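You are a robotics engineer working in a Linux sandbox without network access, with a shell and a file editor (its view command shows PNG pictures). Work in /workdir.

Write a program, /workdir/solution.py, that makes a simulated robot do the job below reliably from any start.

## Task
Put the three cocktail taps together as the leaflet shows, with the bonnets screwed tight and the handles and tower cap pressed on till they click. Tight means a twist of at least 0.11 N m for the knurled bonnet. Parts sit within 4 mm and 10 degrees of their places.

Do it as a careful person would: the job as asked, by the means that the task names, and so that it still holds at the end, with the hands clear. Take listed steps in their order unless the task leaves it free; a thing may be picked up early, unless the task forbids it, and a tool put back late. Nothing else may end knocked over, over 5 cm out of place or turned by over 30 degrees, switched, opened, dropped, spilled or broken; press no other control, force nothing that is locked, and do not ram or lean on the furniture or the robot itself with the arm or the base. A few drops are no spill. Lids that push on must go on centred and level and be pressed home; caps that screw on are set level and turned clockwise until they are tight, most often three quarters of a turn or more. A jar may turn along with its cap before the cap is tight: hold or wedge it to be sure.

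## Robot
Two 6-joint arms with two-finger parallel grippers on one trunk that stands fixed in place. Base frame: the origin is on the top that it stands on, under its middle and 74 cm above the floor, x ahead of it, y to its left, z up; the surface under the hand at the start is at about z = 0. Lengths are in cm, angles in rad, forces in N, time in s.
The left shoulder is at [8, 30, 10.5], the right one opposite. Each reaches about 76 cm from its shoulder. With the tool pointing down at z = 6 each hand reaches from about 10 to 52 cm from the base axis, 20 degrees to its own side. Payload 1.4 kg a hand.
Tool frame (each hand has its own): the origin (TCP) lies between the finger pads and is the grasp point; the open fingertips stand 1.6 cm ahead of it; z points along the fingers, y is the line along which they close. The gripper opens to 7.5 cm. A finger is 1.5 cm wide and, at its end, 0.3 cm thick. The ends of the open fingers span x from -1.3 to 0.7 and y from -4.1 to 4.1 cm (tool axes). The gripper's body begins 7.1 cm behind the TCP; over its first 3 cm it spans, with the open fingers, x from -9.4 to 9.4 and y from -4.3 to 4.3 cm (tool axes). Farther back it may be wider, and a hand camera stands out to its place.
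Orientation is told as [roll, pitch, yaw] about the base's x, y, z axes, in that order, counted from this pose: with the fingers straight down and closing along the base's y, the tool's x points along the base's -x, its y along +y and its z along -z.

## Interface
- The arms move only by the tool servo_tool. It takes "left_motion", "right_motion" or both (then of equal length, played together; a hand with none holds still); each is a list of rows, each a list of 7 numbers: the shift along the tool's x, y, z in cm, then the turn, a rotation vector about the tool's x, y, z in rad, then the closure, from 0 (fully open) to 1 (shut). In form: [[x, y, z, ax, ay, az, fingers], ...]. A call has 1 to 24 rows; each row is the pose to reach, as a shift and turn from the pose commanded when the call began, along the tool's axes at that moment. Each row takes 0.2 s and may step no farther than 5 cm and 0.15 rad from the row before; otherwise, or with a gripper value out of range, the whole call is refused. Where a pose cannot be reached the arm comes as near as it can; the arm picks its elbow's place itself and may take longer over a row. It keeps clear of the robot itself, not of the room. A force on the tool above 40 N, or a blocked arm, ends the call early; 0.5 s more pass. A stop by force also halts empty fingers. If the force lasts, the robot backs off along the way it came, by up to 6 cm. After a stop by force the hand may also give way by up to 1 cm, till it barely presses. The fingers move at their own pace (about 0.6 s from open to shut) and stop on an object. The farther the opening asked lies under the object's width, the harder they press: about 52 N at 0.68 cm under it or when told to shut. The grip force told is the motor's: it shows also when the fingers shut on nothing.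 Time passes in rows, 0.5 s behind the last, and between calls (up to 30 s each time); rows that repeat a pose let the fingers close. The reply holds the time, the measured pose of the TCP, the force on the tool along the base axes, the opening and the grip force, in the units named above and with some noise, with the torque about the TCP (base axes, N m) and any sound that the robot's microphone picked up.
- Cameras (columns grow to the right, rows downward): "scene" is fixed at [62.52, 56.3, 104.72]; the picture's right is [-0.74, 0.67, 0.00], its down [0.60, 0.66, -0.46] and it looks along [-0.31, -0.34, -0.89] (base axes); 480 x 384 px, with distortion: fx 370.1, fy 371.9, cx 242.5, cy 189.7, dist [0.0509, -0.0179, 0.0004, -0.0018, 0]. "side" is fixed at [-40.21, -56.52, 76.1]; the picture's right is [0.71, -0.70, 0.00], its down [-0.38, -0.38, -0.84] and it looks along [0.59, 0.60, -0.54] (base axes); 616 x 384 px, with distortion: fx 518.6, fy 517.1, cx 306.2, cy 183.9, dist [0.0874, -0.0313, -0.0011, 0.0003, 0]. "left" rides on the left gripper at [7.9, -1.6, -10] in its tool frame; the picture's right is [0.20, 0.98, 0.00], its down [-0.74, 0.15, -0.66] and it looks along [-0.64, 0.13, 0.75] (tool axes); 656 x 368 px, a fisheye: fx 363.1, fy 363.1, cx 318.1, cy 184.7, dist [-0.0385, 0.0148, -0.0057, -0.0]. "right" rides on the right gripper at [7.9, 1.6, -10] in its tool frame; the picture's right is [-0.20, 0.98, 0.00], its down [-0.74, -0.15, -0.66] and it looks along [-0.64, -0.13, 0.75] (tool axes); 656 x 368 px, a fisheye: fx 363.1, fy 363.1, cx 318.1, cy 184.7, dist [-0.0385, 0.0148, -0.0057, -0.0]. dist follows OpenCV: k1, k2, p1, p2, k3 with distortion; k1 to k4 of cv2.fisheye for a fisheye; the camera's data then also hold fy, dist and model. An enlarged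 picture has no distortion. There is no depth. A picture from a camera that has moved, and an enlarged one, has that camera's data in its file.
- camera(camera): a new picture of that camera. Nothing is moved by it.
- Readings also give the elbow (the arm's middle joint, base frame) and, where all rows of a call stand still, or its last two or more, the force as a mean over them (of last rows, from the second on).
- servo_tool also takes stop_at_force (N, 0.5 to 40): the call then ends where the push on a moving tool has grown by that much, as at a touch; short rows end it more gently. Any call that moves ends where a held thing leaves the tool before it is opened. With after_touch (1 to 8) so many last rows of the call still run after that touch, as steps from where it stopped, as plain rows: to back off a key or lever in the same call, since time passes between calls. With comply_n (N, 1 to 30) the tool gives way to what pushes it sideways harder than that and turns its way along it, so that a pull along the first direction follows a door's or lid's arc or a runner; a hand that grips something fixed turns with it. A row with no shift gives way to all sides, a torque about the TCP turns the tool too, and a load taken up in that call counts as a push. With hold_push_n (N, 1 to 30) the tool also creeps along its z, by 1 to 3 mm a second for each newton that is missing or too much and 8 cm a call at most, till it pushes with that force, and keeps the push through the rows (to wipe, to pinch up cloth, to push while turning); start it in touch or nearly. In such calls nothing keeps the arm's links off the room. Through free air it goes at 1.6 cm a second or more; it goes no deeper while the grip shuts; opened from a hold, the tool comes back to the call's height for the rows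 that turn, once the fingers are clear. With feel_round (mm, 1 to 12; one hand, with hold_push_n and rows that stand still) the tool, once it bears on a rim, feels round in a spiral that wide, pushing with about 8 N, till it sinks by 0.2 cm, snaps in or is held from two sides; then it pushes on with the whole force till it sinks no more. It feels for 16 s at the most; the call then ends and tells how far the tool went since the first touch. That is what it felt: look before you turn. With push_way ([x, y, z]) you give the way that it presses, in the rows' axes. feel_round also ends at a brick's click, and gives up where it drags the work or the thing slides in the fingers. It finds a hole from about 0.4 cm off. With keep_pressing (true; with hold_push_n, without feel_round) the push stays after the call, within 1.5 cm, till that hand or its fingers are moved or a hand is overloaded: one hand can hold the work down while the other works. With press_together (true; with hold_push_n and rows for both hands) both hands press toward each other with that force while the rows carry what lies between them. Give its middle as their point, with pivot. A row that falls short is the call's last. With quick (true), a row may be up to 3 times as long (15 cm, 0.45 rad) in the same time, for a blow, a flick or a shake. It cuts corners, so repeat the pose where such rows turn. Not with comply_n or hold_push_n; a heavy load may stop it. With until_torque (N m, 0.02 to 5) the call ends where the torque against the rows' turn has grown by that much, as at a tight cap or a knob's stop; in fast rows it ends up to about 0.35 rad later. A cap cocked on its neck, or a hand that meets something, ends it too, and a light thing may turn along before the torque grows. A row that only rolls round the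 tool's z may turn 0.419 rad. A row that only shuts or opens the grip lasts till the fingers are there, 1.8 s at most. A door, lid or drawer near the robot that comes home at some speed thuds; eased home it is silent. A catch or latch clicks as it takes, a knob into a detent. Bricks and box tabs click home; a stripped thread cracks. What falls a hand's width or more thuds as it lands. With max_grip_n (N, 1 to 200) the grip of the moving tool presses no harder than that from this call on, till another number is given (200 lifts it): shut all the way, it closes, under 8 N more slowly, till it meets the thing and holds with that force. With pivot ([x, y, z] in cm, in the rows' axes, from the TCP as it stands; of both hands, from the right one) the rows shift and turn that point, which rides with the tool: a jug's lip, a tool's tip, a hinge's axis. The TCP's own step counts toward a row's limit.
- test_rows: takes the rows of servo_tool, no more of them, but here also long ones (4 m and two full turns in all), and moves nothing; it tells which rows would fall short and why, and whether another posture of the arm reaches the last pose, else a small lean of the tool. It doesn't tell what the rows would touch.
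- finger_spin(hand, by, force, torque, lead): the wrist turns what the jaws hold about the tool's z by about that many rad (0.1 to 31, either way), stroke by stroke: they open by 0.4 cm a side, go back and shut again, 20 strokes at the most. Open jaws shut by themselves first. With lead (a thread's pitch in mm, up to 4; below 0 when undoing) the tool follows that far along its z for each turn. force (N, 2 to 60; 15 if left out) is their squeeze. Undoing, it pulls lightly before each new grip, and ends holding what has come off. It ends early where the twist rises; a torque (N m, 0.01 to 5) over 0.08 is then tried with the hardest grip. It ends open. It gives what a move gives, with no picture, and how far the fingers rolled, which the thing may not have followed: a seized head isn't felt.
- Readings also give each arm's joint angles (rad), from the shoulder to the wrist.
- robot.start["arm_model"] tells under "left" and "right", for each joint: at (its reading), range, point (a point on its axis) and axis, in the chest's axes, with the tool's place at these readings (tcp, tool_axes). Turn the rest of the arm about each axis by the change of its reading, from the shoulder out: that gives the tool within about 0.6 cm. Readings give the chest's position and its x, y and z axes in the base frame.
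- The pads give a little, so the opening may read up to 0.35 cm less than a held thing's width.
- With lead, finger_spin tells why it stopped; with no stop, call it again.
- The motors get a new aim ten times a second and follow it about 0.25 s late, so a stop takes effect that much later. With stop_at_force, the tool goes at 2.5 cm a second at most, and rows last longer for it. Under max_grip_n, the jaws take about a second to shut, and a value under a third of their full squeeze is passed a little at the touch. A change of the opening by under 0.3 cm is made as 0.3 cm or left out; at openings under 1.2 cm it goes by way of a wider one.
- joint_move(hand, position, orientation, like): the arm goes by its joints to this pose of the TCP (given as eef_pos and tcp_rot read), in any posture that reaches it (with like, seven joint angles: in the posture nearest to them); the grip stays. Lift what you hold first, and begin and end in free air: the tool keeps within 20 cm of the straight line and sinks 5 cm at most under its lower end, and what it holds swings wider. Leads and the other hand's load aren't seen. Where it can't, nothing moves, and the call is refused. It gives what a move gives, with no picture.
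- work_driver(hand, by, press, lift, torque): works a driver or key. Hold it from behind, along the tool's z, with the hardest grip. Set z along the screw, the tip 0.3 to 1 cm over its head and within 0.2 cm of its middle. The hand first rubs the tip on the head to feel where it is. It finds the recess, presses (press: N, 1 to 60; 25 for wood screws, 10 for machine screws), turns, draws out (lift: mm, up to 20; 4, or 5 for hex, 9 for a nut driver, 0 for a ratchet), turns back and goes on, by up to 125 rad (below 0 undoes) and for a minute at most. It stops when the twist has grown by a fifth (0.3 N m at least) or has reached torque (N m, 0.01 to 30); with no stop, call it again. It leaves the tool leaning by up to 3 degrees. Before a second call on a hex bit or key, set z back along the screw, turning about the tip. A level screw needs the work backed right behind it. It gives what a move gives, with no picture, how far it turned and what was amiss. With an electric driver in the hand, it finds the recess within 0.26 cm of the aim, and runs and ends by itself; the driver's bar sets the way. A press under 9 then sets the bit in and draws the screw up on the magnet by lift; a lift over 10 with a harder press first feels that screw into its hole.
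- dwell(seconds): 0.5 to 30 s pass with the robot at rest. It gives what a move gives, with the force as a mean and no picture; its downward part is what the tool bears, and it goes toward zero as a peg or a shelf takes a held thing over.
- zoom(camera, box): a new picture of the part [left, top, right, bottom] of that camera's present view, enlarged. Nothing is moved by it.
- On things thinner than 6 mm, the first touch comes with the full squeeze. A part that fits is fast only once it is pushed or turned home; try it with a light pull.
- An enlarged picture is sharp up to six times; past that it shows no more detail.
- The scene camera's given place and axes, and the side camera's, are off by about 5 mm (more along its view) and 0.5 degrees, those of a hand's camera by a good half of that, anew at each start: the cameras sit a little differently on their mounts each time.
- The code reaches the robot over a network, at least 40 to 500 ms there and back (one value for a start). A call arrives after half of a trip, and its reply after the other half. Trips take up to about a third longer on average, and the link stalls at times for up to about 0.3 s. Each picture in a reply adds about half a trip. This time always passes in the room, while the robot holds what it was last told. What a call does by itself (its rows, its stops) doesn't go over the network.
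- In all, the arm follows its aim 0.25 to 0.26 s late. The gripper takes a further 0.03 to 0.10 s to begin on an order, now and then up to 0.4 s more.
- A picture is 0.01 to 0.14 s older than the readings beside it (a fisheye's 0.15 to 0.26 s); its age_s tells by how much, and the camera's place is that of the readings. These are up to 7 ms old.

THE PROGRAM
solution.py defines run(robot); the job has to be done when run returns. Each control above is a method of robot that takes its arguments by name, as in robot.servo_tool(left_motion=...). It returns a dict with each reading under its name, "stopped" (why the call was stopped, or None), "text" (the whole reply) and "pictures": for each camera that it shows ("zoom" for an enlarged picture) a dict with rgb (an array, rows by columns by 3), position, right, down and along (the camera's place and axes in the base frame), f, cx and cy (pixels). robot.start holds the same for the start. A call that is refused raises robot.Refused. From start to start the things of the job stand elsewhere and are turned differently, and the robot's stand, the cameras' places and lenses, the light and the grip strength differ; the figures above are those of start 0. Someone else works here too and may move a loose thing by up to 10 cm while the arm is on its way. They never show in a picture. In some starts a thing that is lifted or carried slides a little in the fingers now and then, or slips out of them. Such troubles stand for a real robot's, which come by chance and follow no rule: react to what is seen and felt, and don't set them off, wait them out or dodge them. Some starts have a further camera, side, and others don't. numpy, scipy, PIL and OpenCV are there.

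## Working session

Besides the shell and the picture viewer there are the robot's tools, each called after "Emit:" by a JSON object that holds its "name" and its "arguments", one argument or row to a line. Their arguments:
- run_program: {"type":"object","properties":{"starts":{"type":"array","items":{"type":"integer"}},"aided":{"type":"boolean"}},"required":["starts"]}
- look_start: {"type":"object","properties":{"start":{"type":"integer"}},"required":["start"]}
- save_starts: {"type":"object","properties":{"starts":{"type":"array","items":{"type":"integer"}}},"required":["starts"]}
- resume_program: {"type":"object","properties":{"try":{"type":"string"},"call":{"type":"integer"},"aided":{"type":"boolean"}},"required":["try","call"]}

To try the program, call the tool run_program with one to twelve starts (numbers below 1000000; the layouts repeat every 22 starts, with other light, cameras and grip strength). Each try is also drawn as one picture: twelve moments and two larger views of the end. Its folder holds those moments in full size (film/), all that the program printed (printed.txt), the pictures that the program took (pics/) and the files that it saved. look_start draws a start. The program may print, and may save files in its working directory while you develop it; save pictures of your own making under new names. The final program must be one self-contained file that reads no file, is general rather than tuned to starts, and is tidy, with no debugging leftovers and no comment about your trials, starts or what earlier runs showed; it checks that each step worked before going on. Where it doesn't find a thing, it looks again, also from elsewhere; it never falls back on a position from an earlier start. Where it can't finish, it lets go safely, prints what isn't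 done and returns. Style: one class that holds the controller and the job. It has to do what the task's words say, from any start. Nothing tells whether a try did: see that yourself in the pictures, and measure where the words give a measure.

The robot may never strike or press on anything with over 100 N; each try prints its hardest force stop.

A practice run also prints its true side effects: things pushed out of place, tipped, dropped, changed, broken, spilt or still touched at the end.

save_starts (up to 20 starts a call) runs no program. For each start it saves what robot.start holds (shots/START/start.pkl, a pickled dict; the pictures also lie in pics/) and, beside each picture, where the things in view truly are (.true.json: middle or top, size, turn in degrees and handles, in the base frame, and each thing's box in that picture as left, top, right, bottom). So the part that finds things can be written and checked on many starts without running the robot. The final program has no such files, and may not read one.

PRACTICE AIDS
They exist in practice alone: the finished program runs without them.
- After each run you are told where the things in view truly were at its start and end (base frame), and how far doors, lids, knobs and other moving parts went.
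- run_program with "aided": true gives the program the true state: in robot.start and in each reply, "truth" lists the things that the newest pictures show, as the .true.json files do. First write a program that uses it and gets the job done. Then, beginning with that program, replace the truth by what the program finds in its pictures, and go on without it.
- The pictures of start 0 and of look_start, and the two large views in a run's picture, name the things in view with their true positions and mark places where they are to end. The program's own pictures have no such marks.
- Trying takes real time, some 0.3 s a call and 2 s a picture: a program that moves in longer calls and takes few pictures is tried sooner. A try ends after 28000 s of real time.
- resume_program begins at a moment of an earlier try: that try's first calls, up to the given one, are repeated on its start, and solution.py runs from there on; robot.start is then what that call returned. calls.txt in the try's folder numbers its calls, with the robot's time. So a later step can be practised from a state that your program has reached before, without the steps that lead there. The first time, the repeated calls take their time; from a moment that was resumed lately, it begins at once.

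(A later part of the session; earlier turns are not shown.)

```bash
cd /workdir; cat src/a_geom.py; cat src/c_shapes.py
```

```text
"""Assembles three cocktail taps on their tower, in the order of the leaflet.

Lengths are in cm, angles in rad unless a name says otherwise. Poses are 4 x 4 matrices.
The world frame stands on the table under the tower's column: x to the tower's back,
y to its left, z up. Things are found by fitting the edges of their shapes to pictures.
"""
from itertools import permutations, product
from types import SimpleNamespace as Record

import cv2
import numpy as np
from numpy.linalg import inv, norm
from scipy.optimize import least_squares
from scipy.spatial import ConvexHull
from scipy.spatial.distance import cdist
from scipy.spatial.transform import Rotation

X, Y, Z = np.eye(3)
DEG = np.pi / 180


def altered(record, **changes):
    return Record(**{**vars(record), **changes})


# ---------------------------------------------------------------- poses

def shift(x=0.0, y=0.0, z=0.0):
    M = np.eye(4)
    M[:3, 3] = x, y, z
    return M


def turn(axis, angle):
    """Turn about coordinate axis 0, 1 or 2; the angle may be an array."""
    angle = np.asarray(angle, float)
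    M = np.broadcast_to(np.eye(4), angle.shape + (4, 4)).copy()
    i, j = (axis + 1) % 3, (axis + 2) % 3
    M[..., i, i] = M[..., j, j] = np.cos(angle)
    M[..., j, i] = np.sin(angle)
    M[..., i, j] = -np.sin(angle)
    return M


def twist(v):
    """Pose of a shift and a rotation vector."""
    M = shift(*v[:3])
    M[:3, :3] = cv2.Rodrigues(np.array(v[3:], float))[0]
    return M


def untwist(M):
    return np.concatenate([M[..., :3, 3], Rotation.from_matrix(M[..., :3, :3]).as_rotvec()], -1)


def apply(M, points):
    return np.asarray(points, float) @ M[:3, :3].T + M[:3, 3]


def heading(M):
    return np.arctan2(M[1, 0], M[0, 0]) if abs(M[2, 2]) > 0.7 else np.arctan2(M[1, 2], M[0, 2])


def levelled(M, z):
    """The upright pose at height z that is nearest to M."""
    return shift(M[0, 3], M[1, 3], z) @ turn(2, heading(M))


def pointing(tilt, yaw):
    """Tool axes that point down and lean forward by tilt, facing yaw (both in degrees)."""
    return turn(2, np.multiply(yaw, DEG)) @ turn(1, np.pi - np.multiply(tilt, DEG))


def aimed(a, b):
    """A pose at point a whose z points at b."""
    d = np.subtract(b, a)
    return shift(*a) @ turn(2, np.arctan2(d[1], d[0])) @ turn(1, np.arccos(d[2] / norm(d)))


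def line(A, B, step=0.5, angle=0.04):
    """Poses on the straight way from A to B, both included."""
    v = untwist(inv(A) @ B)
    n = max(1, int(np.ceil(max(norm(v[:3]) / step, norm(v[3:]) / angle))))
    return np.array([A @ twist(v * k / n) for k in range(n + 1)])


# ---------------------------------------------------------------- arm

SIDE = {"left": 1, "right": -1}
SHOULDER, UPPER_ARM, FOREARM, WRIST, TOOL = (2.0, 0.0, 10.5), 26.40, 25.22, 7.39, (4.35, 0.0, 16.67)
LIMITS = np.array([[-2.0, -1.535, 0.1, -1.29, -1.53, -2.055], [2.0, 2.05, 2.81, 1.775, 1.53, 2.055]])
LEVERS = np.array([45.0, 45.0, 35.0, 25.0, 20.0, 14.0])     # how far each joint's turn moves the hand
STIFFNESS = np.array([200.0, 200.0, 200.0, 10.0, 10.0, 10.0])     # N m per rad that a joint lags
# An arm's flaws: shift and turn of its foot, offsets of joints two to six, sag of joints two to five per N m.
USUAL_FLAWS = np.r_[[0.0] * 11, 0.06 * DEG, 0.12 * DEG, 0.4 * DEG, 0.5 * DEG]
FLAW_SPREAD = np.r_[1.5, 1.5, 0.8, 0.015, 0.015, 0.05, [0.04] * 5, 0.05 * DEG, 0.08 * DEG, 0.2 * DEG, 0.3 * DEG]


def chain(q):
    """Frames of the six joints and the tool, in the arm's own frame, for joint angles q."""
    q = np.asarray(q)
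    links = (np.eye(4), shift(*SHOULDER), shift(z=UPPER_ARM), shift(z=FOREARM), shift(z=WRIST), np.eye(4))
    frames = [np.eye(4)]
    for i, (link, axis) in enumerate(zip(links, (2, 1, 1, 1, 0, 2))):
        frames.append(frames[-1] @ link @ turn(axis, q[..., i]))
    return frames[1:] + [frames[-1] @ shift(*TOOL)]


def solve_joints(M):
    """Joint angles for tool poses in the arm's own frame; NaN where they are too far."""
    R = M[..., :3, :3]
    wrist = M[..., :3, 3] - R @ TOOL
    swing = np.arctan2(wrist[..., 1], wrist[..., 0])
    R = turn(2, -swing)[..., :3, :3] @ R
    pitch = np.arctan2(-R[..., 0, 2], -R[..., 2, 2]) + np.pi
    r = np.hypot(wrist[..., 0], wrist[..., 1]) - SHOULDER[0] - WRIST * np.sin(pitch)
    z = wrist[..., 2] - SHOULDER[2] - WRIST * np.cos(pitch)
    c = (r * r + z * z - UPPER_ARM ** 2 - FOREARM ** 2) / (2 * UPPER_ARM * FOREARM)
    elbow = np.arccos(np.where(np.abs(c) <= 1, c, np.nan))
    lift = np.arctan2(r, z) - np.arctan2(FOREARM * np.sin(elbow), UPPER_ARM + FOREARM * np.cos(elbow))
    return np.stack([swing, lift, elbow, pitch - lift - elbow, -np.arcsin(np.clip(R[..., 1, 2], -1, 1)),
                     np.arctan2(R[..., 1, 0], R[..., 1, 1])], -1)


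def spaced(path, step):
    """Postures along a path of postures, at most a step apart."""
    return np.vstack([np.linspace(a, b, 1 + int(norm((b - a) * LEVERS) / step), endpoint=False)
                      for a, b in zip(path, path[1:])] + [path[-1]])


def near_any(q, postures):
    """Which of the postures q lie close to any of some others."""
    return (norm((q[..., None, :] - np.reshape(postures, (-1, 6))) * LEVERS, axis=-1) < 3).any(-1)


def gravity_torques(q):
    """What the links' weight asks of joints two to five (N m)."""
    F = chain(q)
    at = [f[..., :3, 3] for f in F]
    masses = ((1, (at[1] + at[2]) / 2, 1.3), (2, (at[2] + at[3]) / 2, 1.0), (3, at[4], 0.4),
              (4, (F[6] @ [-3.5, 0, -12, 1])[..., :3], 1.05))
    return np.stack([sum((F[i][..., :3, axis] * np.cross(c - at[i], -0.098 * m * Z)).sum(-1)
                         for j, c, m in masses if j >= i)
                     for i, axis in ((1, 1), (2, 1), (3, 1), (4, 0))], -1)


def read_pose(reply, hand):
    """The tool's pose as read, in the arm's own frame."""
    M = shift(*(np.array(reply[hand + "_eef_pos"]) - [6, 30 * SIDE[hand], 0]))
    M[:3, :3] = Rotation.from_euler("xyz", reply[hand + "_tcp_rot"]).as_matrix() @ np.diag([-1.0, 1.0, -1.0])
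    return M


def hand_balls(hand, width):
    """Balls (x, y, z, radius) in the tool frame that make up the gripper."""
    finger = [(x, y, z, r) for xs, y, z, r in (
        ((0.3, -0.45), 0.15, 1.4, 0.2), ((0.2, -0.5, -1.2), 0.22, 0.6, 0.3), ((0.1, -1, -2.1), 0.35, -0.7, 0.42),
        ((-0.1, -1.7, -3.3), 0.75, -2.2, 0.7), ((-0.4, -2.3, -4.4), 1.25, -3.8, 1.0),
        ((-0.6, -3.2, -6, -8.5), 1.4, -5.5, 1.2)) for x in xs]
    s = -SIDE[hand]
    return np.array([(x, k * (y + width / 2), z, r) for k in (1, -1) for x, y, z, r in finger]
                    + [(x, y, -7.4, 1.65) for x in (-8.4, -6.5, -4.5, -2.6, -0.7) for y in (-2.9, 0, 2.9)]
                    + [(-4.35, 0, z, 3.1) for z in (-10.5, -13, -15.5, -18)]
                    + [(x, s * x / 5, -12, 0.9) for x in (-0.5, 1.5, 3.5, 5.5)] + [(8.35, s * 1.6, -10.9, 1.7)])


FINGER_BALLS = 36
LINK_BALLS = {1: [(0, 0, z, 4.0) for z in (16, 21, 26)],
              2: [(-2, 0, z, 4.5) for z in (4, 9, 14, 19)],
              3: [(0, 0, 0, 3.6), (-4.5, 0, 2.5, 3.0), (-6.0, 0, WRIST, 3.4)]}
# The robot itself keeps these balls about its hand off these capsules (end, end, radius) about its stand.
GUARD = np.vstack([np.linspace((*a, r), (*b, r), 4) * [1, k, 1, 1] for k in (1, -1) for a, b, r in (
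    ((0.1, 3.8, 1.2), (0.2, 6.0, -6.2), 1.05), ((-1.4, 3.4, -1.2), (-7.7, 5.3, -6.6), 1.85))]
    + [(9.0, y, z, 1.2) for y in (-1.9, 1.9) for z in (-8.4, -11.2)])
STAND = [((6.3, 22.3, 3.3), (6.3, 37.4, 3.3), 3.5), ((6, 30, 9), (6, 30, 10.3), 5.9), ((0, 0, 0), (0, 0, 1.3), 5.6),
         ((1.1, 0, 7), (-25, 0, 66), 2.0)]


def leeway(hand, q):
    """How much nearer to its stand the robot lets a hand come from each posture."""
    tool = shift(6, 30 * SIDE[hand]) @ chain(q)[6]
    middles = GUARD[:, :3] @ np.swapaxes(tool[:, :3, :3], 1, 2) + tool[:, None, :3, 3]
    middles[..., 1] = np.abs(middles[..., 1])
    gaps = []
    for a, b, radius in STAND:
        along, off = np.subtract(b, a), middles - a
        gaps.append(norm(off - np.clip(off @ along / (along @ along), 0, 1)[..., None] * along, axis=2) - radius)
    return (np.min(gaps, 0) - GUARD[:, 3]).min(1)


# ---------------------------------------------------------------- convex solids, as rows (normal, offset)

def block(lo, hi):
    return np.c_[np.vstack([np.eye(3), -np.eye(3)]), np.r_[hi, -np.array(lo)]]


def cone(r0, z0, r1, z1, n=12):
    t = np.arange(n) * 2 * np.pi / n
    slope = (r1 - r0) / (z1 - z0)
    sides = np.c_[np.cos(t), np.sin(t), np.tile([-slope, r0 * np.cos(np.pi / n) - slope * z0], (n, 1))]
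    return np.vstack([sides / np.hypot(1, slope), [0, 0, 1, z1], [0, 0, -1, -z0]])


def moved(M, solids):
    return [np.c_[S[:, :3] @ M[:3, :3].T, S[:, 3] + S[:, :3] @ M[:3, :3].T @ M[:3, 3]] for S in solids]


def rod(a, b, r, n=10):
    return moved(aimed(a, b), [cone(r, 0, r, norm(np.subtract(b, a)), n)])[0]


def distance(points, solids):
    """How far each point is from the nearest solid, or a little less."""
    S = np.vstack(solids)
    first = np.cumsum([0] + [len(s) for s in solids[:-1]])
    return np.maximum.reduceat(points @ S[:, :3].T - S[:, 3], first, 1).min(1)


def hidden(points, eye, solids, slack=0.04):
    """Which points lie behind a solid, seen from eye."""
    if not solids:
        return np.zeros(len(points), bool)
    S = np.vstack(solids)
    first = np.cumsum([0] + [len(s) for s in solids[:-1]])
    along = (eye - points) @ S[:, :3].T
    t = (S[:, 3] - slack - points @ S[:, :3].T) / np.where(np.abs(along) < 1e-9, 1e-9, along)
    enter = np.maximum.reduceat(np.where(along < -1e-9, t, 0), first, 1)
    leave = np.minimum.reduceat(np.where(along >= -1e-9, t, 1), first, 1)
    return (np.maximum(enter, 0) < np.minimum(leave, 1)).any(1)


# ---------------------------------------------------------------- the things

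def fingers(width):
    """The gripper's fingers in the tool frame."""
    tip, corner = ($t0x, 0, $t0z), ($b0x, 0, $b0z)
    back = [($a0x, $a0y, $a0z), ($a1x, $a1y, $a1z), ($a2x, $a2y, $a2z)]
    slant = [($b1x, $b1y, $b1z), ($b2x, $b2y, $b2z)]
    pieces = ([tip, corner, *back[:2], slant[0], (0.45, 0, -0.7), (-0.6, 0.15, 1.5), (-2.4, 0.05, -0.6)],
              [*back[1:], slant[1], (0.45, 0, -0.7), (-2.4, 0.05, -0.6), (0.4, 0.4, -6), (0.4, 2.4, -6),
               (-7, 0.6, -6), (-7, 2.3, -6)])
    finger = shape(solids=[ConvexHull(p).equations * [1, 1, 1, -1] for p in pieces],
                   lines=[(tip, corner), (tip, back[0]), back[:2], back[1:], slant])
    hand = joined(*[(np.diag([1, k, 1, 1]) @ shift(y=width / 2), finger) for k in (1, -1)])
    hand.solids.append(block((-9.7, -6.3, -12), (1.1, 6.3, -6.0)))
    return hand


FINGERTIPS = edges(fingers(0), Z, 0.15)[0]
TAPS = (7.8, 0.0, -7.8)
NECK_X, NECK_Z, SLOT_X, SLOT_Z, COLUMN_Z, SEAT_X, PLATE_Z = $fx, 19.4, $sx, $sz, $colz, $seatx, 0.6
BADGES, FLAT, ROUND = ("red", "orange", "green"), ("tray", "grate"), ("cap", "lever", "bush", "bonnet", "handle")
RACK_ROW = (7.0, 0.0, -7.0)


def tower_shape():
    top = [(-4.8, y, 18.5) for y in (-9.8, -5.5, -2.5, 2.5, 5.5, 9.8)]
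    sides = [(x, y, 16.6) for x in (-6.6, -3.0) for y in (-10, -5, -3, 3, 5, 10)]
    column = [(2.6 * np.cos(a), 2.6 * np.sin(a), z) for a in np.arange(6) * 60 * DEG for z in (4, 10)]
    body = shape(
        solids=[cone($cr, 0, $cr, COLUMN_Z, 20), block((-3.2, -1.6, 15), (-1, 1.6, 18.4))],
        lines=frame(SEAT_X - $seata, SEAT_X + $seata, -$seatb, $seatb, $seatz),
        rings=[ring(Z * COLUMN_Z, $cr), ring(Z * COLUMN_Z, $cri), ring(Z * $footz, $fr)]
        + [ring((x, y, PLATE_Z), 0.48) for x in ($wx0, $wx1) for y in ($wy, -$wy)],
        cones=[(Z * 2, Z * 19.9, $cr, $cr)],
        paint=[("brass", p) for p in top + sides + column]
        + [("dark", (x, y, PLATE_Z)) for x in (-15, -9, 1) for y in (-10, -5, 5, 10)])
    tap = shape(
        solids=[block((SLOT_X - $sw, -$sl, 18), (SLOT_X + $sw, $sl, SLOT_Z)),
                rod((NECK_X, 0, 16.5), (NECK_X, 0, NECK_Z), $fro, 12), rod((-6.5, 0, 16.4), (-11.4, 0, 16.4), 1.2),
                rod((-6.5, 0, 16.4), (-7.7, 0, 16.4), 1.6), rod((-11.2, 0, 16.4), (-12.5, 0, 15.3), 0.9, 6),
                rod((-12.6, 0, 15.6), (-13.07, 0, 12.3), 0.55, 8)],
        lines=frame(SLOT_X - $hw, SLOT_X + $hw, -$hl, $hl, SLOT_Z)
        + frame(SLOT_X - $sw, SLOT_X + $sw, -$sl, $sl, SLOT_Z),
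        rings=[ring((NECK_X, 0, NECK_Z), r) for r in ($fro, $fri)],
        cones=[((NECK_X, 0, 17.7), (NECK_X, 0, NECK_Z - 0.1), $fro, $fro),
               (($sp0x, 0, 14.4), ($sp1x, 0, 12.6), $sp0r, $sp0r)])
    bar = rounded(($bx0, -$by, $bz0), ($bx1, $by, $bz1), $br)
    plate = rounded(($px0, -$py, $pz0), ($px1, $py, PLATE_Z), $pr)
    return joined(*[(np.eye(4), s) for s in (body, bar, plate)], *[(shift(y=y), tap) for y in TAPS])


def badge_shape(colour):
    disc = lathe([(0, -$dt), ($dr, -$dt), ($dr, $dt), (0, $dt)],
                 [(colour, (x, y, z)) for x, y in ((1.5, 0), (-1.5, 0), (1.2, 1.2), (-1.2, -1.2)) for z in (0.4, -0.4)])
    tab = shape(solids=[block((-0.25, -$tabw, 0), (0.25, $tabw, 1.7))],
                lines=[((x, y, 0.2), (x, y, 1.6)) for x in (-0.25, 0.25) for y in (-$tabw, $tabw)]
                + frame(-$tabt, $tabt, -$tabb, $tabb, $tabz))
    return joined((shift(z=$dz) @ turn(1, np.pi / 2), disc), (np.eye(4), tab))


def rack_shape():
    board = shape(solids=[block((-$rx0, -$ry, 0), ($rx1, $ry, 1.4))],
                  lines=frame(-$rx0, $rx1, -$ry, $ry, 1.4) + frame(-$rx2, $rx3, -$ry2, $ry2, 0),
                  paint=[("wood", (x, y, 1.4)) for x in (-6, -2.7, 2.7, 6) for y in (-9.5, -3.5, 3.5, 9.5)])
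    holder = shape(solids=[block((-0.75, -1.45, 1.4), (0.75, 1.45, $holdz))])
    return joined((np.eye(4), board), *[(shift(y=y), holder) for y in RACK_ROW])


def tray_shape():
    a, b, h = $traya, $trayb, 2.2
    walls = [block((-a, -b, 0), (a, b, 0.15))] + [block((x, -b, 0), (x + 0.15, b, h)) for x in (a - 0.15, -a)] \
        + [block((-a, y, 0), (a, y + 0.15, h)) for y in (b - 0.15, -b)]

    def sides(a, b, z):
        return [((x, 0.6 - b, z), (x, b - 0.6, z)) for x in (a, -a)] + [((0.6 - a, y, z), (a - 0.6, y, z)) for y in (b, -b)]

    return shape(solids=walls, lines=sides($rima, $rimb, h) + sides(a, b, $trayl),
                 soft=frame(-$trayc, $trayc, -$trayd, $trayd, 0.15))


def grate_shape():
    a, b, h = $ga, $gb, $gh
    bars = shape(solids=[block((-a, -b, 0.8), (a, b, h))]
                 + [block((x - 0.2, -b, 0), (x + 0.2, b, h)) for x in (a - 0.2, 0.2 - a)],
                 lines=frame(-a, a, -b, b, h) + [((x, -b, 0), (x, b, 0)) for x in (a, -a)]
                 + [((-3.5, y + d, h), (3.5, y + d, h)) for y in np.linspace(-$gs, $gs, 18) for d in ($gw, -$gw)],
                 paint=[("dark", (x, y, h)) for x in (-3, 0, 3) for y in np.linspace(-10.5, 10.5, 8)])
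    tab = rounded((-$gta, -$gtb, h), ($gta, $gtb, $gtz), 0.1)
    return joined((np.eye(4), bars), (shift(y=$gty), tab), (shift(y=-$gty), tab))


def leaflet_shape():
    corners = [(0, -21, 0.3), (0, 21, 0.3), (14.85, 21, 26), (14.85, -21, 26)]
    return shape(solids=[ConvexHull(corners + [(17, 21, 0), (17, -21, 0)]).equations * [1, 1, 1, -1]],
                 lines=zip(corners, corners[1:] + corners[:1]),
                 paint=[("white", (14.85 * k, y, 0.4 + 25.7 * k)) for k in (0.03, 0.5, 0.97) for y in (-20, -9, 9, 20)])


SHAPES = {
    "leaflet": leaflet_shape(),
    "tower": tower_shape(), "rack": rack_shape(), "tray": tray_shape(), "grate": grate_shape(),
    **{colour: badge_shape(colour) for colour in BADGES},
    "cap": lathe([(0, 0), ($c0r, 0), ($c0r, $c0z), ($c1r, $c0z), ($c1r, $c1z), ($c2r, $c2z), (0.5, $c3z), (0, $c3z)],
                 [("brass", (x, y, 2.7)) for x in (-1.2, 1.2) for y in (-1.2, 1.2)]),
    "lever": lathe([(0, 0), ($l0r, 0), ($l1r, $l1z), ($l1r, $l2z), ($l2r, $l3z), ($l2r, $l4z), ($l3r, 4.6), (0, 4.6)]),
    "bush": lathe([(0, 0), ($ur, 0), ($ur3, $uz), ($ur2, $uH), ($uh, $uH), ($uh, 0.9)],
                  [("white", (x, y, 1.0)) for x in (-0.5, 0.5) for y in (-0.5, 0.5)]),
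    "bonnet": lathe([(0, 0), ($nr, 0), ($nr, $nz), ($nr2, 2.2), ($nh, 2.2), ($nh, 2.0)], [("dark", Z * 2.2)]),
    "handle": lathe([(0, 0), ($h0r, 0), ($h0r, $h0z), ($h1r, $h0z), ($h2r, $h2z), ($h3r, $h3z), ($h4r, $h4z),
                     ($h5r, $h5z), (0.3, 8.2), (0, 8.2)]),
}
SHAPES["stocked rack"] = joined((np.eye(4), SHAPES["rack"]), *[
    (shift(x, y, 1.4), altered(SHAPES[kind], paint=[])) for y in RACK_ROW
    for x, kind in ((0, "red"), (5.2, "handle"))])
HULLS = {kind: hull(s, 1.5) for kind, s in SHAPES.items()}
BOUNDS = {kind: np.percentile(hull(s, 0.2), (0, 100), axis=0) + [[-0.5], [0.5]] for kind, s in SHAPES.items()}
# How a thing may lie once it has fallen, and how high the tops are on which it may land.
RESTS = {kind: [toppled(SHAPES[kind], a * DEG) for a in angles] for kind, angles in {
    "tray": (0,), "grate": (0,), "cap": (0, 90, 180), "bonnet": (0, 90, 180), "bush": (0, 90), "lever": (0, 94.4),
    "handle": (0, 86.6), **dict.fromkeys(BADGES, (0, 90))}.items()}
TOPS = {"tower": PLATE_Z, "rack": 1.4, "tray": 0.15, "grate": 1.5}
# What a fit has to reach to count: the share of its edges found, its colours, and the share of it that shows.
PROOF = {"leaflet": (0.72, 0.4, 0.5), "stocked rack": (0.68, 0.35, 0.55), "grate": (0.7, 0, 0.45),
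         "tray": (0.66, 0, 0.6), "cap": (0.65, 0.5, 0.45), "bush": (0.6, 0.5, 0.7), "bonnet": (0.52, 0, 0.75),
         "lever": (0.5, 0, 0.5), "handle": (0.6, 0, 0.5), **dict.fromkeys(BADGES, (0.55, 0.3, 0.5))}
# The things on the table, the most striking first, and the score from which a place is worth a closer look.
LIKELY = {"leaflet": 0.5, "stocked rack": 0.38, "grate": 0.42, "tray": 0.42, "cap": 0.42, "bush": 0.55, "bonnet": 0.25}
RANK = {kind: i for i, kind in enumerate(LIKELY)}
TABLE = np.array([[-38.0, -52.0], [32.0, 58.0]])       # the top about the tower; walls stand behind and to the left
SPOTS = np.mgrid[TABLE[0, 0]:TABLE[1, 0] + 1:2, TABLE[0, 1]:TABLE[1, 1] + 1:2, 0:1][..., 0].transpose(1, 2, 0)


def thing_at(kind, pose):
    return Record(kind=kind, pose=pose, lost=pose is None, fell=False, tumbled=False, placed=False, done=False)


def is_round(kind, pose):
    """Whether a thing at a pose is the same however it is turned on the table."""
    return kind in ROUND and abs(pose[2, 2]) > 0.7


def alike(kind, pose):
    """The poses at which a thing lies as it does at the given one."""
    poses = pose @ turn(2, np.arange(0, 360, 10 if kind in ROUND else 180) * DEG)
    if kind == "bush" and pose[2, 2] < 0.7:
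        return np.vstack([poses, poses @ shift(z=1) @ turn(1, np.pi)])
    return poses[:1] if kind in BADGES and pose[2, 2] > 0.7 else poses


def covers(thing, points):
    """Which points lie within the outline of a thing, seen from above."""
    back = inv(levelled(thing.pose, 0))
    outer, local = apply(back @ thing.pose, HULLS[thing.kind])[:, :2], apply(back, points)[:, :2]
    return ((local > outer.min(0) - 0.5) & (local < outer.max(0) + 0.5)).all(1)


def propped(kind, flat, out, slope):
    """The pose of a flat thing with the side that lies toward out raised."""
    half = BOUNDS[kind][1] - 0.5
    return flat @ twist(np.r_[-out * half, np.cross(out, Z) * slope]) @ shift(*out * half)


def holds(spot, width, tilts, best, yaws=(0,), bite=0.1, floor=0.12, margin=2.2, cost=0.0, out=0 * X):
    """Ways to hold a thing, with the fingers reaching past a spot on it by bite, but no lower than floor.
    out leads away from the thing where it is held by a wall."""
    ways = []
    for tilt, yaw in product(tilts, yaws):
        pose = shift(*spot) @ pointing(tilt, yaw) @ shift(-np.clip(tilt / 100, -0.3, 0.15), 0, bite - 1.6)
        lowest = apply(pose, [(0.6, 0, 1.6), (-0.65, 0, 1.5), (-1.3, 0, 0.7)])[:, 2].min()
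        ways.append(Record(pose=shift(z=max(floor - lowest, 0)) @ pose, width=width, opening=min(width + margin, 7.5),
                           cost=cost + 0.03 * abs(tilt - best), out=out))
    return ways


def rescue(kind, height, width, yaws=(0, 180), margin=2.2):
    """Ways to pick up a thing that has fallen over, at a height on its axis."""
    return [altered(hold, pose=inv(rest) @ hold.pose) for rest in RESTS[kind][1:] for spot in [apply(rest, height * Z)]
            for hold in holds(spot, width, range(-50, 55, 10), 0, yaws, min(spot[2], 1.2), 0.08, margin)]


def both_sides(ways):
    return ways + [altered(hold, pose=turn(2, np.pi) @ hold.pose, out=-hold.out) for hold in ways]


def faces(spots, normal, thickness):
    """Where a wall, and its like at the other side of a thing, can be pushed: (spot, way)."""
    return [(np.multiply(spot, (k, k, 1)) - way * thickness / 2, way)
            for spot in spots for k in (1, -1) for way in (normal, -normal)]


def part(holds, squeeze, depth, lift, rescue=(), aside=0.0, faces=(), click=False):
    """depth: how far it goes in. lift: how far it is raised to be carried. aside: how far beside its place
    it is set down, to be pushed there."""
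    return Record(holds=holds, squeeze=squeeze, depth=depth, lift=lift, rescue=list(rescue), aside=aside, faces=faces,
                  click=click)


GYRATION = 7.0      # how far from their middle the friction of the tray and the grate acts
LOW, STEEP = range(-30, 50, 10), (-40, -30, -20, -10, 0, 10, *range(20, 55, 5), 60, 70)
PARTS = {
    "tray": part(both_sides(holds((0, 11.87, 0), 0.35, LOW, 10, (0, 180), floor=0.65, cost=0.5, out=Y)
                            + [hold for y in (0, -8, 8) for hold in holds(
                                (4.37, y, 0), 0.35, LOW, 10, (90, -90), floor=0.65, cost=abs(y) / 5, out=X)]),
                 200, 0.63, 3.0, aside=3.7,
                 faces=faces([(4.35, y, 1.15) for y in (0, -3, 3, -9, 9)], X, 0.3) + faces([(0, 11.85, 1.15)], Y, 0.3)),
    "grate": part(both_sides(holds((0, 11, 1.85), 1.05, LOW, 15, (0, 180), floor=1.7, out=Y)), 200, 1.8, 3.0, aside=4.0,
                  faces=faces([(0, 11, 2.1)], Y, 1.04) + faces([(0, 11, 2.1)], X, 2.4)),
    "cap": part(holds(0.9 * Z, 5.4, STEEP, 20), 60, 0.95, 3.0, rescue("cap", 1.5, 5.4), click=True),
    "lever": part(holds(2.4 * Z, 0.8, range(15, 80, 5), 25, bite=0.3), 40, 1.6, 3.6, rescue("lever", 2.9, 0.8)),
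    "bush": part(holds(0.38 * Z, 1.9, STEEP, 25), 25, 3.0, 4.4, rescue("bush", 0.65, 1.9)),
    "bonnet": part(holds(0.4 * Z, 2.9, STEEP, 25), 40, 3.3, 4.9, rescue("bonnet", 1.0, 2.9)),
    "handle": part(holds(5.2 * Z, 2.36, range(25, 75, 5), 35, bite=0.6), 60, 1.5, 4.0, rescue("handle", 5.8, 2.36),
                   click=True),
    **dict.fromkeys(BADGES, part(
        holds(3.6 * Z, 0.62, range(25, 75, 5), 35, (90, -90))
        + [altered(hold, pose=shift(z=-0.9) @ hold.pose)
           for hold in holds(4.0 * Z, 5.0, range(25, 95, 5), 35, (0, 180), 1.4, margin=1.3)],
        40, 1.4, 3.6, rescue("red", 4.0, 5.0, (0, 30, -30, 180, 150, -150), 1.6)))}

# The leaflet's steps, each a list of parts with their places.
TAP_PARTS = {"lever": 17.8, "bush": 19.4, "bonnet": 19.1, "handle": 20.9}
THREAD = 0.5        # how far a bonnet sinks as it is screwed down
STROKE_STEP = 7.5 * DEG
STEPS = [[("tray", shift(SEAT_X, 0, PLATE_Z))], [("grate", shift(SEAT_X, 0, 1.0))], [("cap", shift(z=19.0))],
         [(colour, shift(SLOT_X, y, 18.6)) for colour, y in zip(BADGES, TAPS)]] \
    + [[(kind, shift(NECK_X, y, z)) for y in taps] for taps in (TAPS[:1], TAPS[1:]) for kind, z in TAP_PARTS.items()]
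```

```bash
cd /workdir; cat src/d_motion.py; cat src/e_look.py
```

```text
class Setback(Exception):
    """A step did not go as planned and has to be tried anew."""


class TapAssembly:
    """The controller of the two arms and the job."""

    def __init__(self, robot):
        self.robot = robot
        self.reply = robot.start
        self.random = np.random.default_rng(0)
        self.sounds = []
        self.stand = np.eye(4)      # the robot's base frame in the world
        self.cameras = [Record(name=name, lens=picture)
                        for name, picture in robot.start["pictures"].items() if name not in SIDE]
        self.things = []
        self.piece = None           # the thing that is being mounted
        self.room = []
        self.unseen = []            # where things may stand that are not found yet
        self.arms = []
        for hand in SIDE:
            arm = Record(name=hand, lens=robot.start["pictures"][hand], width=7.5, squeeze=None, held=None,
                         flaws=USUAL_FLAWS, sights=[], drift=np.eye(4), barred=[])
            arm.read = read_pose(robot.start, hand)
            arm.eye = inv(self.footing(arm) @ arm.read) @ make_view(arm.lens).pose      # the camera in the tool frame
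            self.arms.append(arm)

    # ------------------------------------------------------------ where the arms truly are

    @staticmethod
    def footing(arm):
        return shift(6, 30 * SIDE[arm.name])

    def foot(self, arm, flaws):
        return arm.drift @ self.stand @ self.footing(arm) @ twist(flaws[:6])

    @staticmethod
    def bend(q, flaws):
        """How far the joints truly stand from their readings: offsets, and sag under the links' weight."""
        return np.r_[0, flaws[6:11]] + gravity_torques(q) @ (np.eye(4, 6, 1) * flaws[11:, None])

    def frames(self, arm, q, flaws=None):
        flaws = arm.flaws if flaws is None else flaws
        foot = self.foot(arm, flaws)
        return [foot @ F for F in chain(q + self.bend(q, flaws))]

    @staticmethod
    def joints(arm):
        return solve_joints(arm.read)

    @staticmethod
    def within_limits(q):
        return ((q > LIMITS[0] - 0.005) & (q < LIMITS[1] + 0.005)).all()

    def tool(self, arm):
        return self.frames(arm, self.joints(arm))[6]

    def joints_for(self, arm, poses):
        """The readings at which the tool truly stands at these poses."""
        true = q = solve_joints(inv(self.foot(arm, arm.flaws)) @ poses)
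        for _ in range(2):
            q = true - self.bend(q, arm.flaws)
        return q

    def learn(self, arm, view, seen, truly, doubt):
        """Refits the arm's flaws, given that a thing that truly stands at a pose, within doubt, was seen."""
        cover = inv(seen.info + np.diag([0.01] * 3 + [1.0] * 3)) + np.diag(np.square(doubt))
        arm.sights.append((view.joints, inv(self.frames(arm, view.joints)[6]) @ seen.pose, inv(truly),
                           inv(np.linalg.cholesky(cover))))
        q, in_tool, back, weight = (np.array(v) for v in zip(*arm.sights))

        def misfit(flaws):
            off = weight @ untwist(back @ self.frames(arm, q, flaws)[6] @ in_tool)[..., None]
            return np.r_[off.ravel(), (flaws - USUAL_FLAWS) / FLAW_SPREAD]

        arm.flaws = least_squares(misfit, arm.flaws, x_scale=FLAW_SPREAD, loss="soft_l1", f_scale=2, max_nfev=20).x

    # ------------------------------------------------------------ keeping clear

    def balls(self, arm, q, width, load=None):
        """Middles (posture, ball, xyz) and radii of the balls that make up an arm and its load."""
        F = self.frames(arm, q)
        groups = [(6, hand_balls(arm.name, width))] + [(i, np.array(b)) for i, b in LINK_BALLS.items()]
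        if load is not None:
            points = HULLS[load.kind]
            cell = max(np.ptp(points, axis=0).max() / 12, 0.7)
            points = apply(load.grip, points[np.unique(np.round(points / cell), axis=0, return_index=True)[1]])
            groups.append((6, np.c_[points, np.full(len(points), 0.1)]))
        middles = [b[:, :3] @ np.swapaxes(F[i][:, :3, :3], 1, 2) + F[i][:, None, :3, 3] for i, b in groups]
        return np.concatenate(middles, 1), np.concatenate([b[:, 3] for _, b in groups])

    def clearance(self, arm, q, width, load=None, but=(), finesse=1.0, alone=False):
        """The least gap between the arm and anything else in each posture, joint limits included.
        The fingers' gap counts finesse times."""
        wrist = SHOULDER[0] + np.sin(q[:, 1:4].cumsum(1)) @ [UPPER_ARM, FOREARM, WRIST]
        gap = np.nan_to_num(np.minimum(150 * np.minimum(q - LIMITS[0], LIMITS[1] - q).min(1), wrist - 4), nan=-9.0)
        ok = gap > 0
        if not ok.any():
            return gap
        middles, radii = self.balls(arm, q[ok], width, load)
        far = middles[..., 2].copy()
        for S in self.room + self.unseen:
            far = np.minimum(far, (middles @ S[:, :3].T - S[:, 3]).max(2))
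        for thing in self.things:
            if thing.lost or thing is arm.held or any(thing is b for b in but):
                continue
            local = apply(inv(thing.pose), middles)
            lo, hi = BOUNDS[thing.kind]
            near = np.maximum(lo - local, local - hi).max(2) < radii + 3
            if near.any():
                far[near] = np.minimum(far[near], distance(local[near], SHAPES[thing.kind].solids))
        for other in self.arms:
            if other is not arm and not alone:
                their, sizes = self.balls(other, self.joints(other)[None], other.width, other.held)
                near = np.maximum(their[0].min(0) - middles, middles - their[0].max(0)).max(2) < 12
                far[near] = np.minimum(far[near], (cdist(middles[near], their[0]) - sizes - 2).min(1, initial=99))
        far -= radii
        far[:, :FINGER_BALLS] *= finesse
        upper = np.flatnonzero(radii == LINK_BALLS[1][0][3])
        hand = middles[:, FINGER_BALLS:upper[0], None] - middles[:, None, upper]
        own = (norm(hand, axis=3) - radii[FINGER_BALLS:upper[0], None] - radii[upper]).min((1, 2))
        gap[ok] = np.min([gap[ok], far.min(1), own, 2 * leeway(arm.name, q[ok]) - 0.3], 0)
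        return gap

    def route(self, arm, start, goal):
        """Postures between which the arm goes freely from start to goal."""
        ends = np.array([start, goal])
        if not self.within_limits(goal):
            raise Setback("a pose is out of the %s arm's reach" % arm.name)
        slack = self.clearance(arm, ends, arm.width, arm.held) - 0.15
        barred = [q for q in arm.barred if not near_any(q, ends)]

        def blocked(q):
            need = np.minimum((slack + 0.12 * norm((q[:, None] - ends) * LEVERS, axis=2)).min(1), 2.2)
            return (self.clearance(arm, q, arm.width, arm.held) < need) | near_any(q, barred)

        def free(path):
            q = spaced(path, 1.5)
            return not (blocked(q[::5]).any() or blocked(q).any())

        def grow(tree, target):
            branch = min(tree, key=lambda branch: norm((branch[-1] - target) * LEVERS))
            q = spaced([branch[-1], target], 1.5)
            stops = np.flatnonzero(blocked(q))
            tree.append(branch + [q[max(stops[0] - 2, 0)] if len(stops) else target])
            return not len(stops)

        def effort(path):
            """The length of a way; where it raises or tips a load, it counts more."""
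            q = spaced(path, 4)
            toll = np.ones(len(q))
            if arm.held:
                load = self.frames(arm, q)[6] @ arm.held.grip
                toll += np.maximum(load[:, 2, 3] - load[[0, -1], 2, 3].max() - 3, 0) / 4 \
                    + 3 * norm(load[:, :3, 2] - load[-1, :3, 2], axis=1)
            return norm(np.diff(q, axis=0) * LEVERS, axis=1) @ (toll[1:] + toll[:-1])

        if free(ends):
            return ends
        vias = self.scatter(arm, ends)
        near = vias[:400][~blocked(vias[:400])]
        path = next(filter(free, sorted((np.array([start, via, goal]) for via in near), key=effort)[:100]), None)
        trees = [[start]], [[goal]]
        for n, via in enumerate(vias[150:] if path is None else ()):
            ours, theirs = trees[n % 2], trees[1 - n % 2]
            grow(ours, np.clip(via, *LIMITS))
            if grow(theirs, ours[-1][-1]):
                path = np.array(trees[0][-1] + trees[1][-1][-2::-1])
                break
        if path is None:
            raise Setback("no free way for the %s arm" % arm.name)
        least = effort(path)
        for _ in range(min(40 * len(path) - 80, 300)):         # takes out detours, of all joints or of some
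            q = spaced(path, 5)
            i, j = np.sort(self.random.choice(len(q), 2, replace=False))
            some = self.random.random(6) < self.random.choice((0.3, 1))
            part = np.where(some, np.linspace(q[i], q[j], j + 1 - i), q[i:j + 1])
            if len(near) and self.random.random() < 0.4:
                part = np.array([q[i], self.random.choice(near), q[j]])
            other = np.vstack([q[:i], part, q[j + 1:]])
            if effort(other) < 0.98 * least and free(part):
                path, least = other, effort(other)
        return path

    def scatter(self, arm, ends, count=2000):
        """Postures ever more widely about the way between two. At first, a load is only shifted and turned level."""
        share, noise = self.random.random((count, 1)), self.random.normal(size=(count, 6))
        noise *= np.minimum(np.linspace(0.1, 4, count), 0.8)[:, None]
        vias = ends[0] + share * (ends[1] - ends[0]) + noise
        if arm.held:
            A, B = self.frames(arm, ends)[6] @ arm.held.grip
            way = line(A, B)
            way = way[(share[:, 0] * len(way)).astype(int)]
            loads = turn(2, 1.5 * noise[:, 3]) @ way
            loads[:, :3, 3] = way[:, :3, 3] + noise[:, :3] * [14, 14, 6] + 3 * Z
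            level = self.joints_for(arm, loads @ inv(arm.held.grip))
            ok = np.isfinite(level).all(1) & (np.arange(count) < count / 2)
            vias[ok] = level[ok]
        return vias

    # ------------------------------------------------------------ moving

    def call(self, name, **arguments):
        try:
            reply = getattr(self.robot, name)(**arguments)
        except self.robot.Refused as refusal:
            raise Setback("the robot refused a call: %s" % refusal) from None
        if "t" in reply:
            self.reply = reply
            for arm in self.arms:
                arm.read = read_pose(reply, arm.name)
        self.sounds += [line for line in reply["text"].splitlines() if line.startswith("heard")]
        return reply

    def play(self, arm, poses, **options):
        """Sends poses in the arm's own frame as rows. Gives why the arm stopped short, if it did."""
        closure = 1 - (arm.width if arm.squeeze is None else arm.squeeze) / 7.5
        aim = arm.read
        poses = [P for A, B in zip([aim, *poses], poses) for P in line(A, B, 4.5, 0.145)[1:]]
        for i in range(0, len(poses), 24):
            rows = [[*map(float, untwist(inv(aim) @ P)), float(closure)] for P in poses[i:i + 24]]
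            reply = self.call("servo_tool", **{arm.name + "_motion": rows}, **options)
            aim = poses[i:i + 24][-1]
            stop = reply["stopped"] or next((k for k in reply if "out of reach" in k), None)
            if arm.held and self.reply[arm.name + "_width"] < arm.held.hold.width / 2:
                thing, arm.held = arm.held, None
                thing.pose, thing.lost, thing.fell = self.tool(arm) @ thing.grip, True, True
                raise Setback("the %s slipped out of the fingers" % thing.kind)
            if stop:
                return stop
        return None

    def travel(self, arm, goal):
        """Goes to a posture by a free way."""
        self.swing(arm, self.route(arm, self.joints(arm), goal))

    def swing(self, arm, path):
        q = spaced(path, 0.3)
        poses = chain(q)[6]
        steps = untwist(inv(poses[:-1]) @ poses[1:])
        way = np.r_[0, np.maximum(norm(steps[:, :3], axis=1) / 3.0, norm(steps[:, 3:], axis=1) / 0.11).cumsum()]
        marks = np.linspace(0, way[-1], 2 + int(way[-1]))[1:]
        rows = list(poses[np.searchsorted(way, marks - 1e-9)])
        stop = self.play(arm, rows + rows[-1:] * 2)
        if stop:
            ahead = norm((q - self.joints(arm)) * LEVERS, axis=1).argmin() + 12
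            arm.barred.append(q[min(ahead, len(q) - 1)])
            raise Setback("the %s arm stopped on its way: %s" % (arm.name, stop))

    def slide(self, arm, goal, step=1.0, rest=2, **options):
        """Moves the tool straight to a pose in the world. Gives why it stopped short, if it did."""
        q = self.joints_for(arm, goal)
        if not self.within_limits(q):
            raise Setback("a pose is out of the %s arm's reach" % arm.name)
        rows = list(line(arm.read, chain(q)[6], step, 0.06)[1:])
        return self.play(arm, rows + rows[-1:] * rest, **options)

    def open_to(self, arm, width):
        if arm.squeeze is not None or abs(width - arm.width) > 0.05:
            arm.width, arm.squeeze = width, None
            self.play(arm, [arm.read] * 2)

    # ------------------------------------------------------------ looking

    def zoom(self, camera, middle, reach):
        size = np.array(camera.lens["rgb"].shape[1::-1])
        middle = np.clip(np.array([camera.lens["cx"], camera.lens["cy"]]) + middle, 30, size - 30)
        box = np.r_[np.maximum(middle - reach, 0), np.minimum(middle + reach, size)]
        view = make_view(self.call("zoom", camera=camera.name, box=[float(v) for v in box])["pictures"]["zoom"])
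        view.camera = camera
        return view

    def snap(self, arm, point, half):
        """An enlarged picture by the arm's camera that takes in half a width about a point in the world."""
        x, y, z = apply(inv(self.tool(arm) @ arm.eye), point)
        f, r = arm.lens["f"], np.hypot(x, y)
        angle = np.arctan2(r, z)
        angle *= 1 + sum(k * angle ** (2 * i + 2) for i, k in enumerate(arm.lens["dist"]))
        view = self.zoom(arm, f * angle * np.array([x, y]) / r, max(45, f * np.arctan2(half, np.hypot(r, z))))
        view.pose, view.joints = self.tool(arm) @ arm.eye, self.joints(arm)
        return view

    def look(self, camera, point, half, but=()):
        """The same by any camera, with all that may hide something in the picture."""
        if camera.name in SIDE:
            view = self.snap(camera, point, half)
        else:
            x, y, z = apply(inv(camera.pose), point)
            scale = camera.lens["f"] / z
            view = self.zoom(camera, np.array([x, y]) * scale, max(35, half * scale))
            view.pose = camera.pose
        view.screens = self.solids(but)
        for arm in self.arms:
            F = self.frames(arm, self.joints(arm))
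            ends = [F[i][:3, 3] for i in range(5)] + [apply(F[6], (-4.35, 0, -7))]
            view.screens += [rod(a, b, 3.8, 6) for a, b in zip(ends, ends[1:3 if arm is camera else None])]
            view.screens += moved(F[6], fingers(self.reply[arm.name + "_width"]).solids)
        return view

    def pose_of(self, thing):
        return next((self.tool(arm) @ thing.grip for arm in self.arms if arm.held is thing), thing.pose)

    def viewpoints(self, arm, point, near, far, gap=2.5, count=4000, alone=False):
        """Free postures in which the arm's camera has a point before it, and where the camera then is."""
        tilt, yaw, roll, u, v, depth = self.random.uniform((-25, 0, -25, -0.25, -0.35, near),
                                                           (65, 360, 25, 0.25, 0.05, far), (count, 6)).T
        rays = np.c_[u, v, np.ones(count)]
        poses = pointing(tilt, yaw) @ turn(0, roll * DEG)
        in_tool = apply(arm.eye, rays * (depth / norm(rays, axis=1))[:, None])
        poses[:, :3, 3] = point - (poses[:, :3, :3] @ in_tool[..., None])[..., 0]
        q = self.joints_for(arm, poses)
        ok = (self.clearance(arm, q, 7.5, arm.held, alone=alone) > gap) & ~near_any(q, arm.barred)
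        return q[ok], poses[ok] @ arm.eye

    def parking(self, arm):
        return np.array([0.35 * SIDE[arm.name], -0.55, 1.55, 1.55, 0.0, 0.0])

    def use(self, arm):
        """Takes the other arm out of the way."""
        for other in self.arms:
            if other is not arm and np.abs(self.joints(other) - self.parking(other)).max() > 0.1:
                self.travel(other, self.parking(other))
                other.drift = np.eye(4)

    def find_tower(self):
        """Sets the world frame on the tower, as the room's cameras show it."""
        views, tower = [self.zoom(camera, 0, 999) for camera in self.cameras], SHAPES["tower"]
        poses = [shift(x, y) @ turn(2, a * DEG) for x in (25, 55) for y in (-30, 0, 30) for a in range(0, 360, 12)]
        close = [search(tower, [M @ turn(2, a * DEG) for a in range(-9, 10, 3)], views, square(2.5, 0.5), 0.5)[0]
                 for _, M, _ in search(tower, poses, views, square(15, 1.5), 1.5, 4, 6)]
        M = max(close, key=lambda found: found[0])[1]
        seen = [fit(tower, M, [view], [1, 1, 0.7, 0.01, 0.01, 0.03], (3, 2, 1, 0.8)) for view in views]
        if max(s.match for s in seen) < 0.5:
            raise Setback("the tower was not found")
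        self.stand = inv(levelled(max(seen, key=lambda s: s.match).pose, 0))
        for camera, view, s in zip(self.cameras, views, seen):
            camera.pose = (inv(s.pose) if s.match > 0.5 else self.stand) @ view.pose
        self.things = [thing_at("tower", np.eye(4))]
        self.room = [np.array([[-1.0, 0, 0, -TABLE[1][0]]]), np.array([[0, -1.0, 0, -TABLE[1][1]]])] \
            + moved(self.stand, [cone(4.5, 0, 4.5, 10), rod((0, 0, 7), (-25, 0, 66), 3)] + [
                S for y in (30, -30) for S in moved(shift(6, y), [cone(4, 0, 6.5, 16), block((-3.6, -10, 0), (3.6, 10, 0.2))])])

    def gauge_camera(self, arm):
        """Finds how the camera sits on its mount, from its own fingers."""
        for _ in range(3):
            view = self.snap(arm, apply(self.tool(arm), (0, 0, -0.8)), 7)
            view.pose = arm.eye
            seen = fit(fingers(self.reply[arm.name + "_width"]), np.eye(4), [view], [0.3] * 3 + [0.005] * 3,
                       (16, 10, 6, 3, 1.5, 0.8), arm.eye)
            if seen.match > 0.7:
                arm.eye = inv(seen.pose) @ arm.eye
                return
            self.swing(arm, [self.joints(arm), self.joints(arm) - [0, 0, 0, 0.15, 0, 0]])
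        raise Setback("the %s hand's camera does not show its fingers" % arm.name)

    def sight_tower(self, arm):
        """Takes a picture of the whole tower and learns the arm's flaws from it."""
        tower, pivot = SHAPES["tower"], shift(-7, 0, 10)
        view = self.look(arm, pivot[:3, 3], 22, self.things[:1])
        ray = pivot[:3, 3] - view.pose[:3, 3]
        ray /= norm(ray)
        across = np.cross(ray, Z) / norm(np.cross(ray, Z))
        offsets = square(6, 0.6) @ [across, np.cross(ray, across), ray]
        starts = []
        for roll, depth in product((-6, -3, 0, 3, 6), (-1.5, 0, 1.5)):
            M = pivot @ twist(np.r_[depth * ray, roll * DEG * ray]) @ inv(pivot)
            table = scores(tower, M, [view], offsets, 0.6)
            starts.append((table.max(), shift(*offsets[table.argmax()]) @ M))
        starts.sort(key=lambda s: -s[0])
        seen = max((fit(tower, M, [view], [2] * 3 + [0.1] * 3, (8, 5, 3, 2, 1.2, 0.8), pivot) for _, M in starts[:4]),
                   key=lambda s: s.match)
        if seen.match > 0.72:
            seen.pose = seen.pose @ pivot
            self.learn(arm, view, seen, pivot, [0.05] * 3 + [0.002] * 3)
        return seen.match > 0.72

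    def gauge_arm(self, arm):
        """Looks at the tower from postures that differ much, to learn where the hand truly is."""
        self.use(arm)
        q, eyes = self.viewpoints(arm, (-7, 0, 11), 24, 42, gap=4.5)
        q = q[eyes[:, 2, 3] > 22]
        far = 200 - norm((q - self.joints(arm)) * LEVERS, axis=1)
        for n in range(min(8, len(q))):
            goal = q[far.argmax()]
            self.travel(arm, goal)
            self.sight_tower(arm)
            if len(arm.sights) >= 4:
                return
            far = np.minimum(far if n else np.inf, norm((q - goal) * [1, 1, 1, 1, 1, 0.5], axis=1))
        if len(arm.sights) < 2:
            raise Setback("the %s hand's camera does not find the tower" % arm.name)
```

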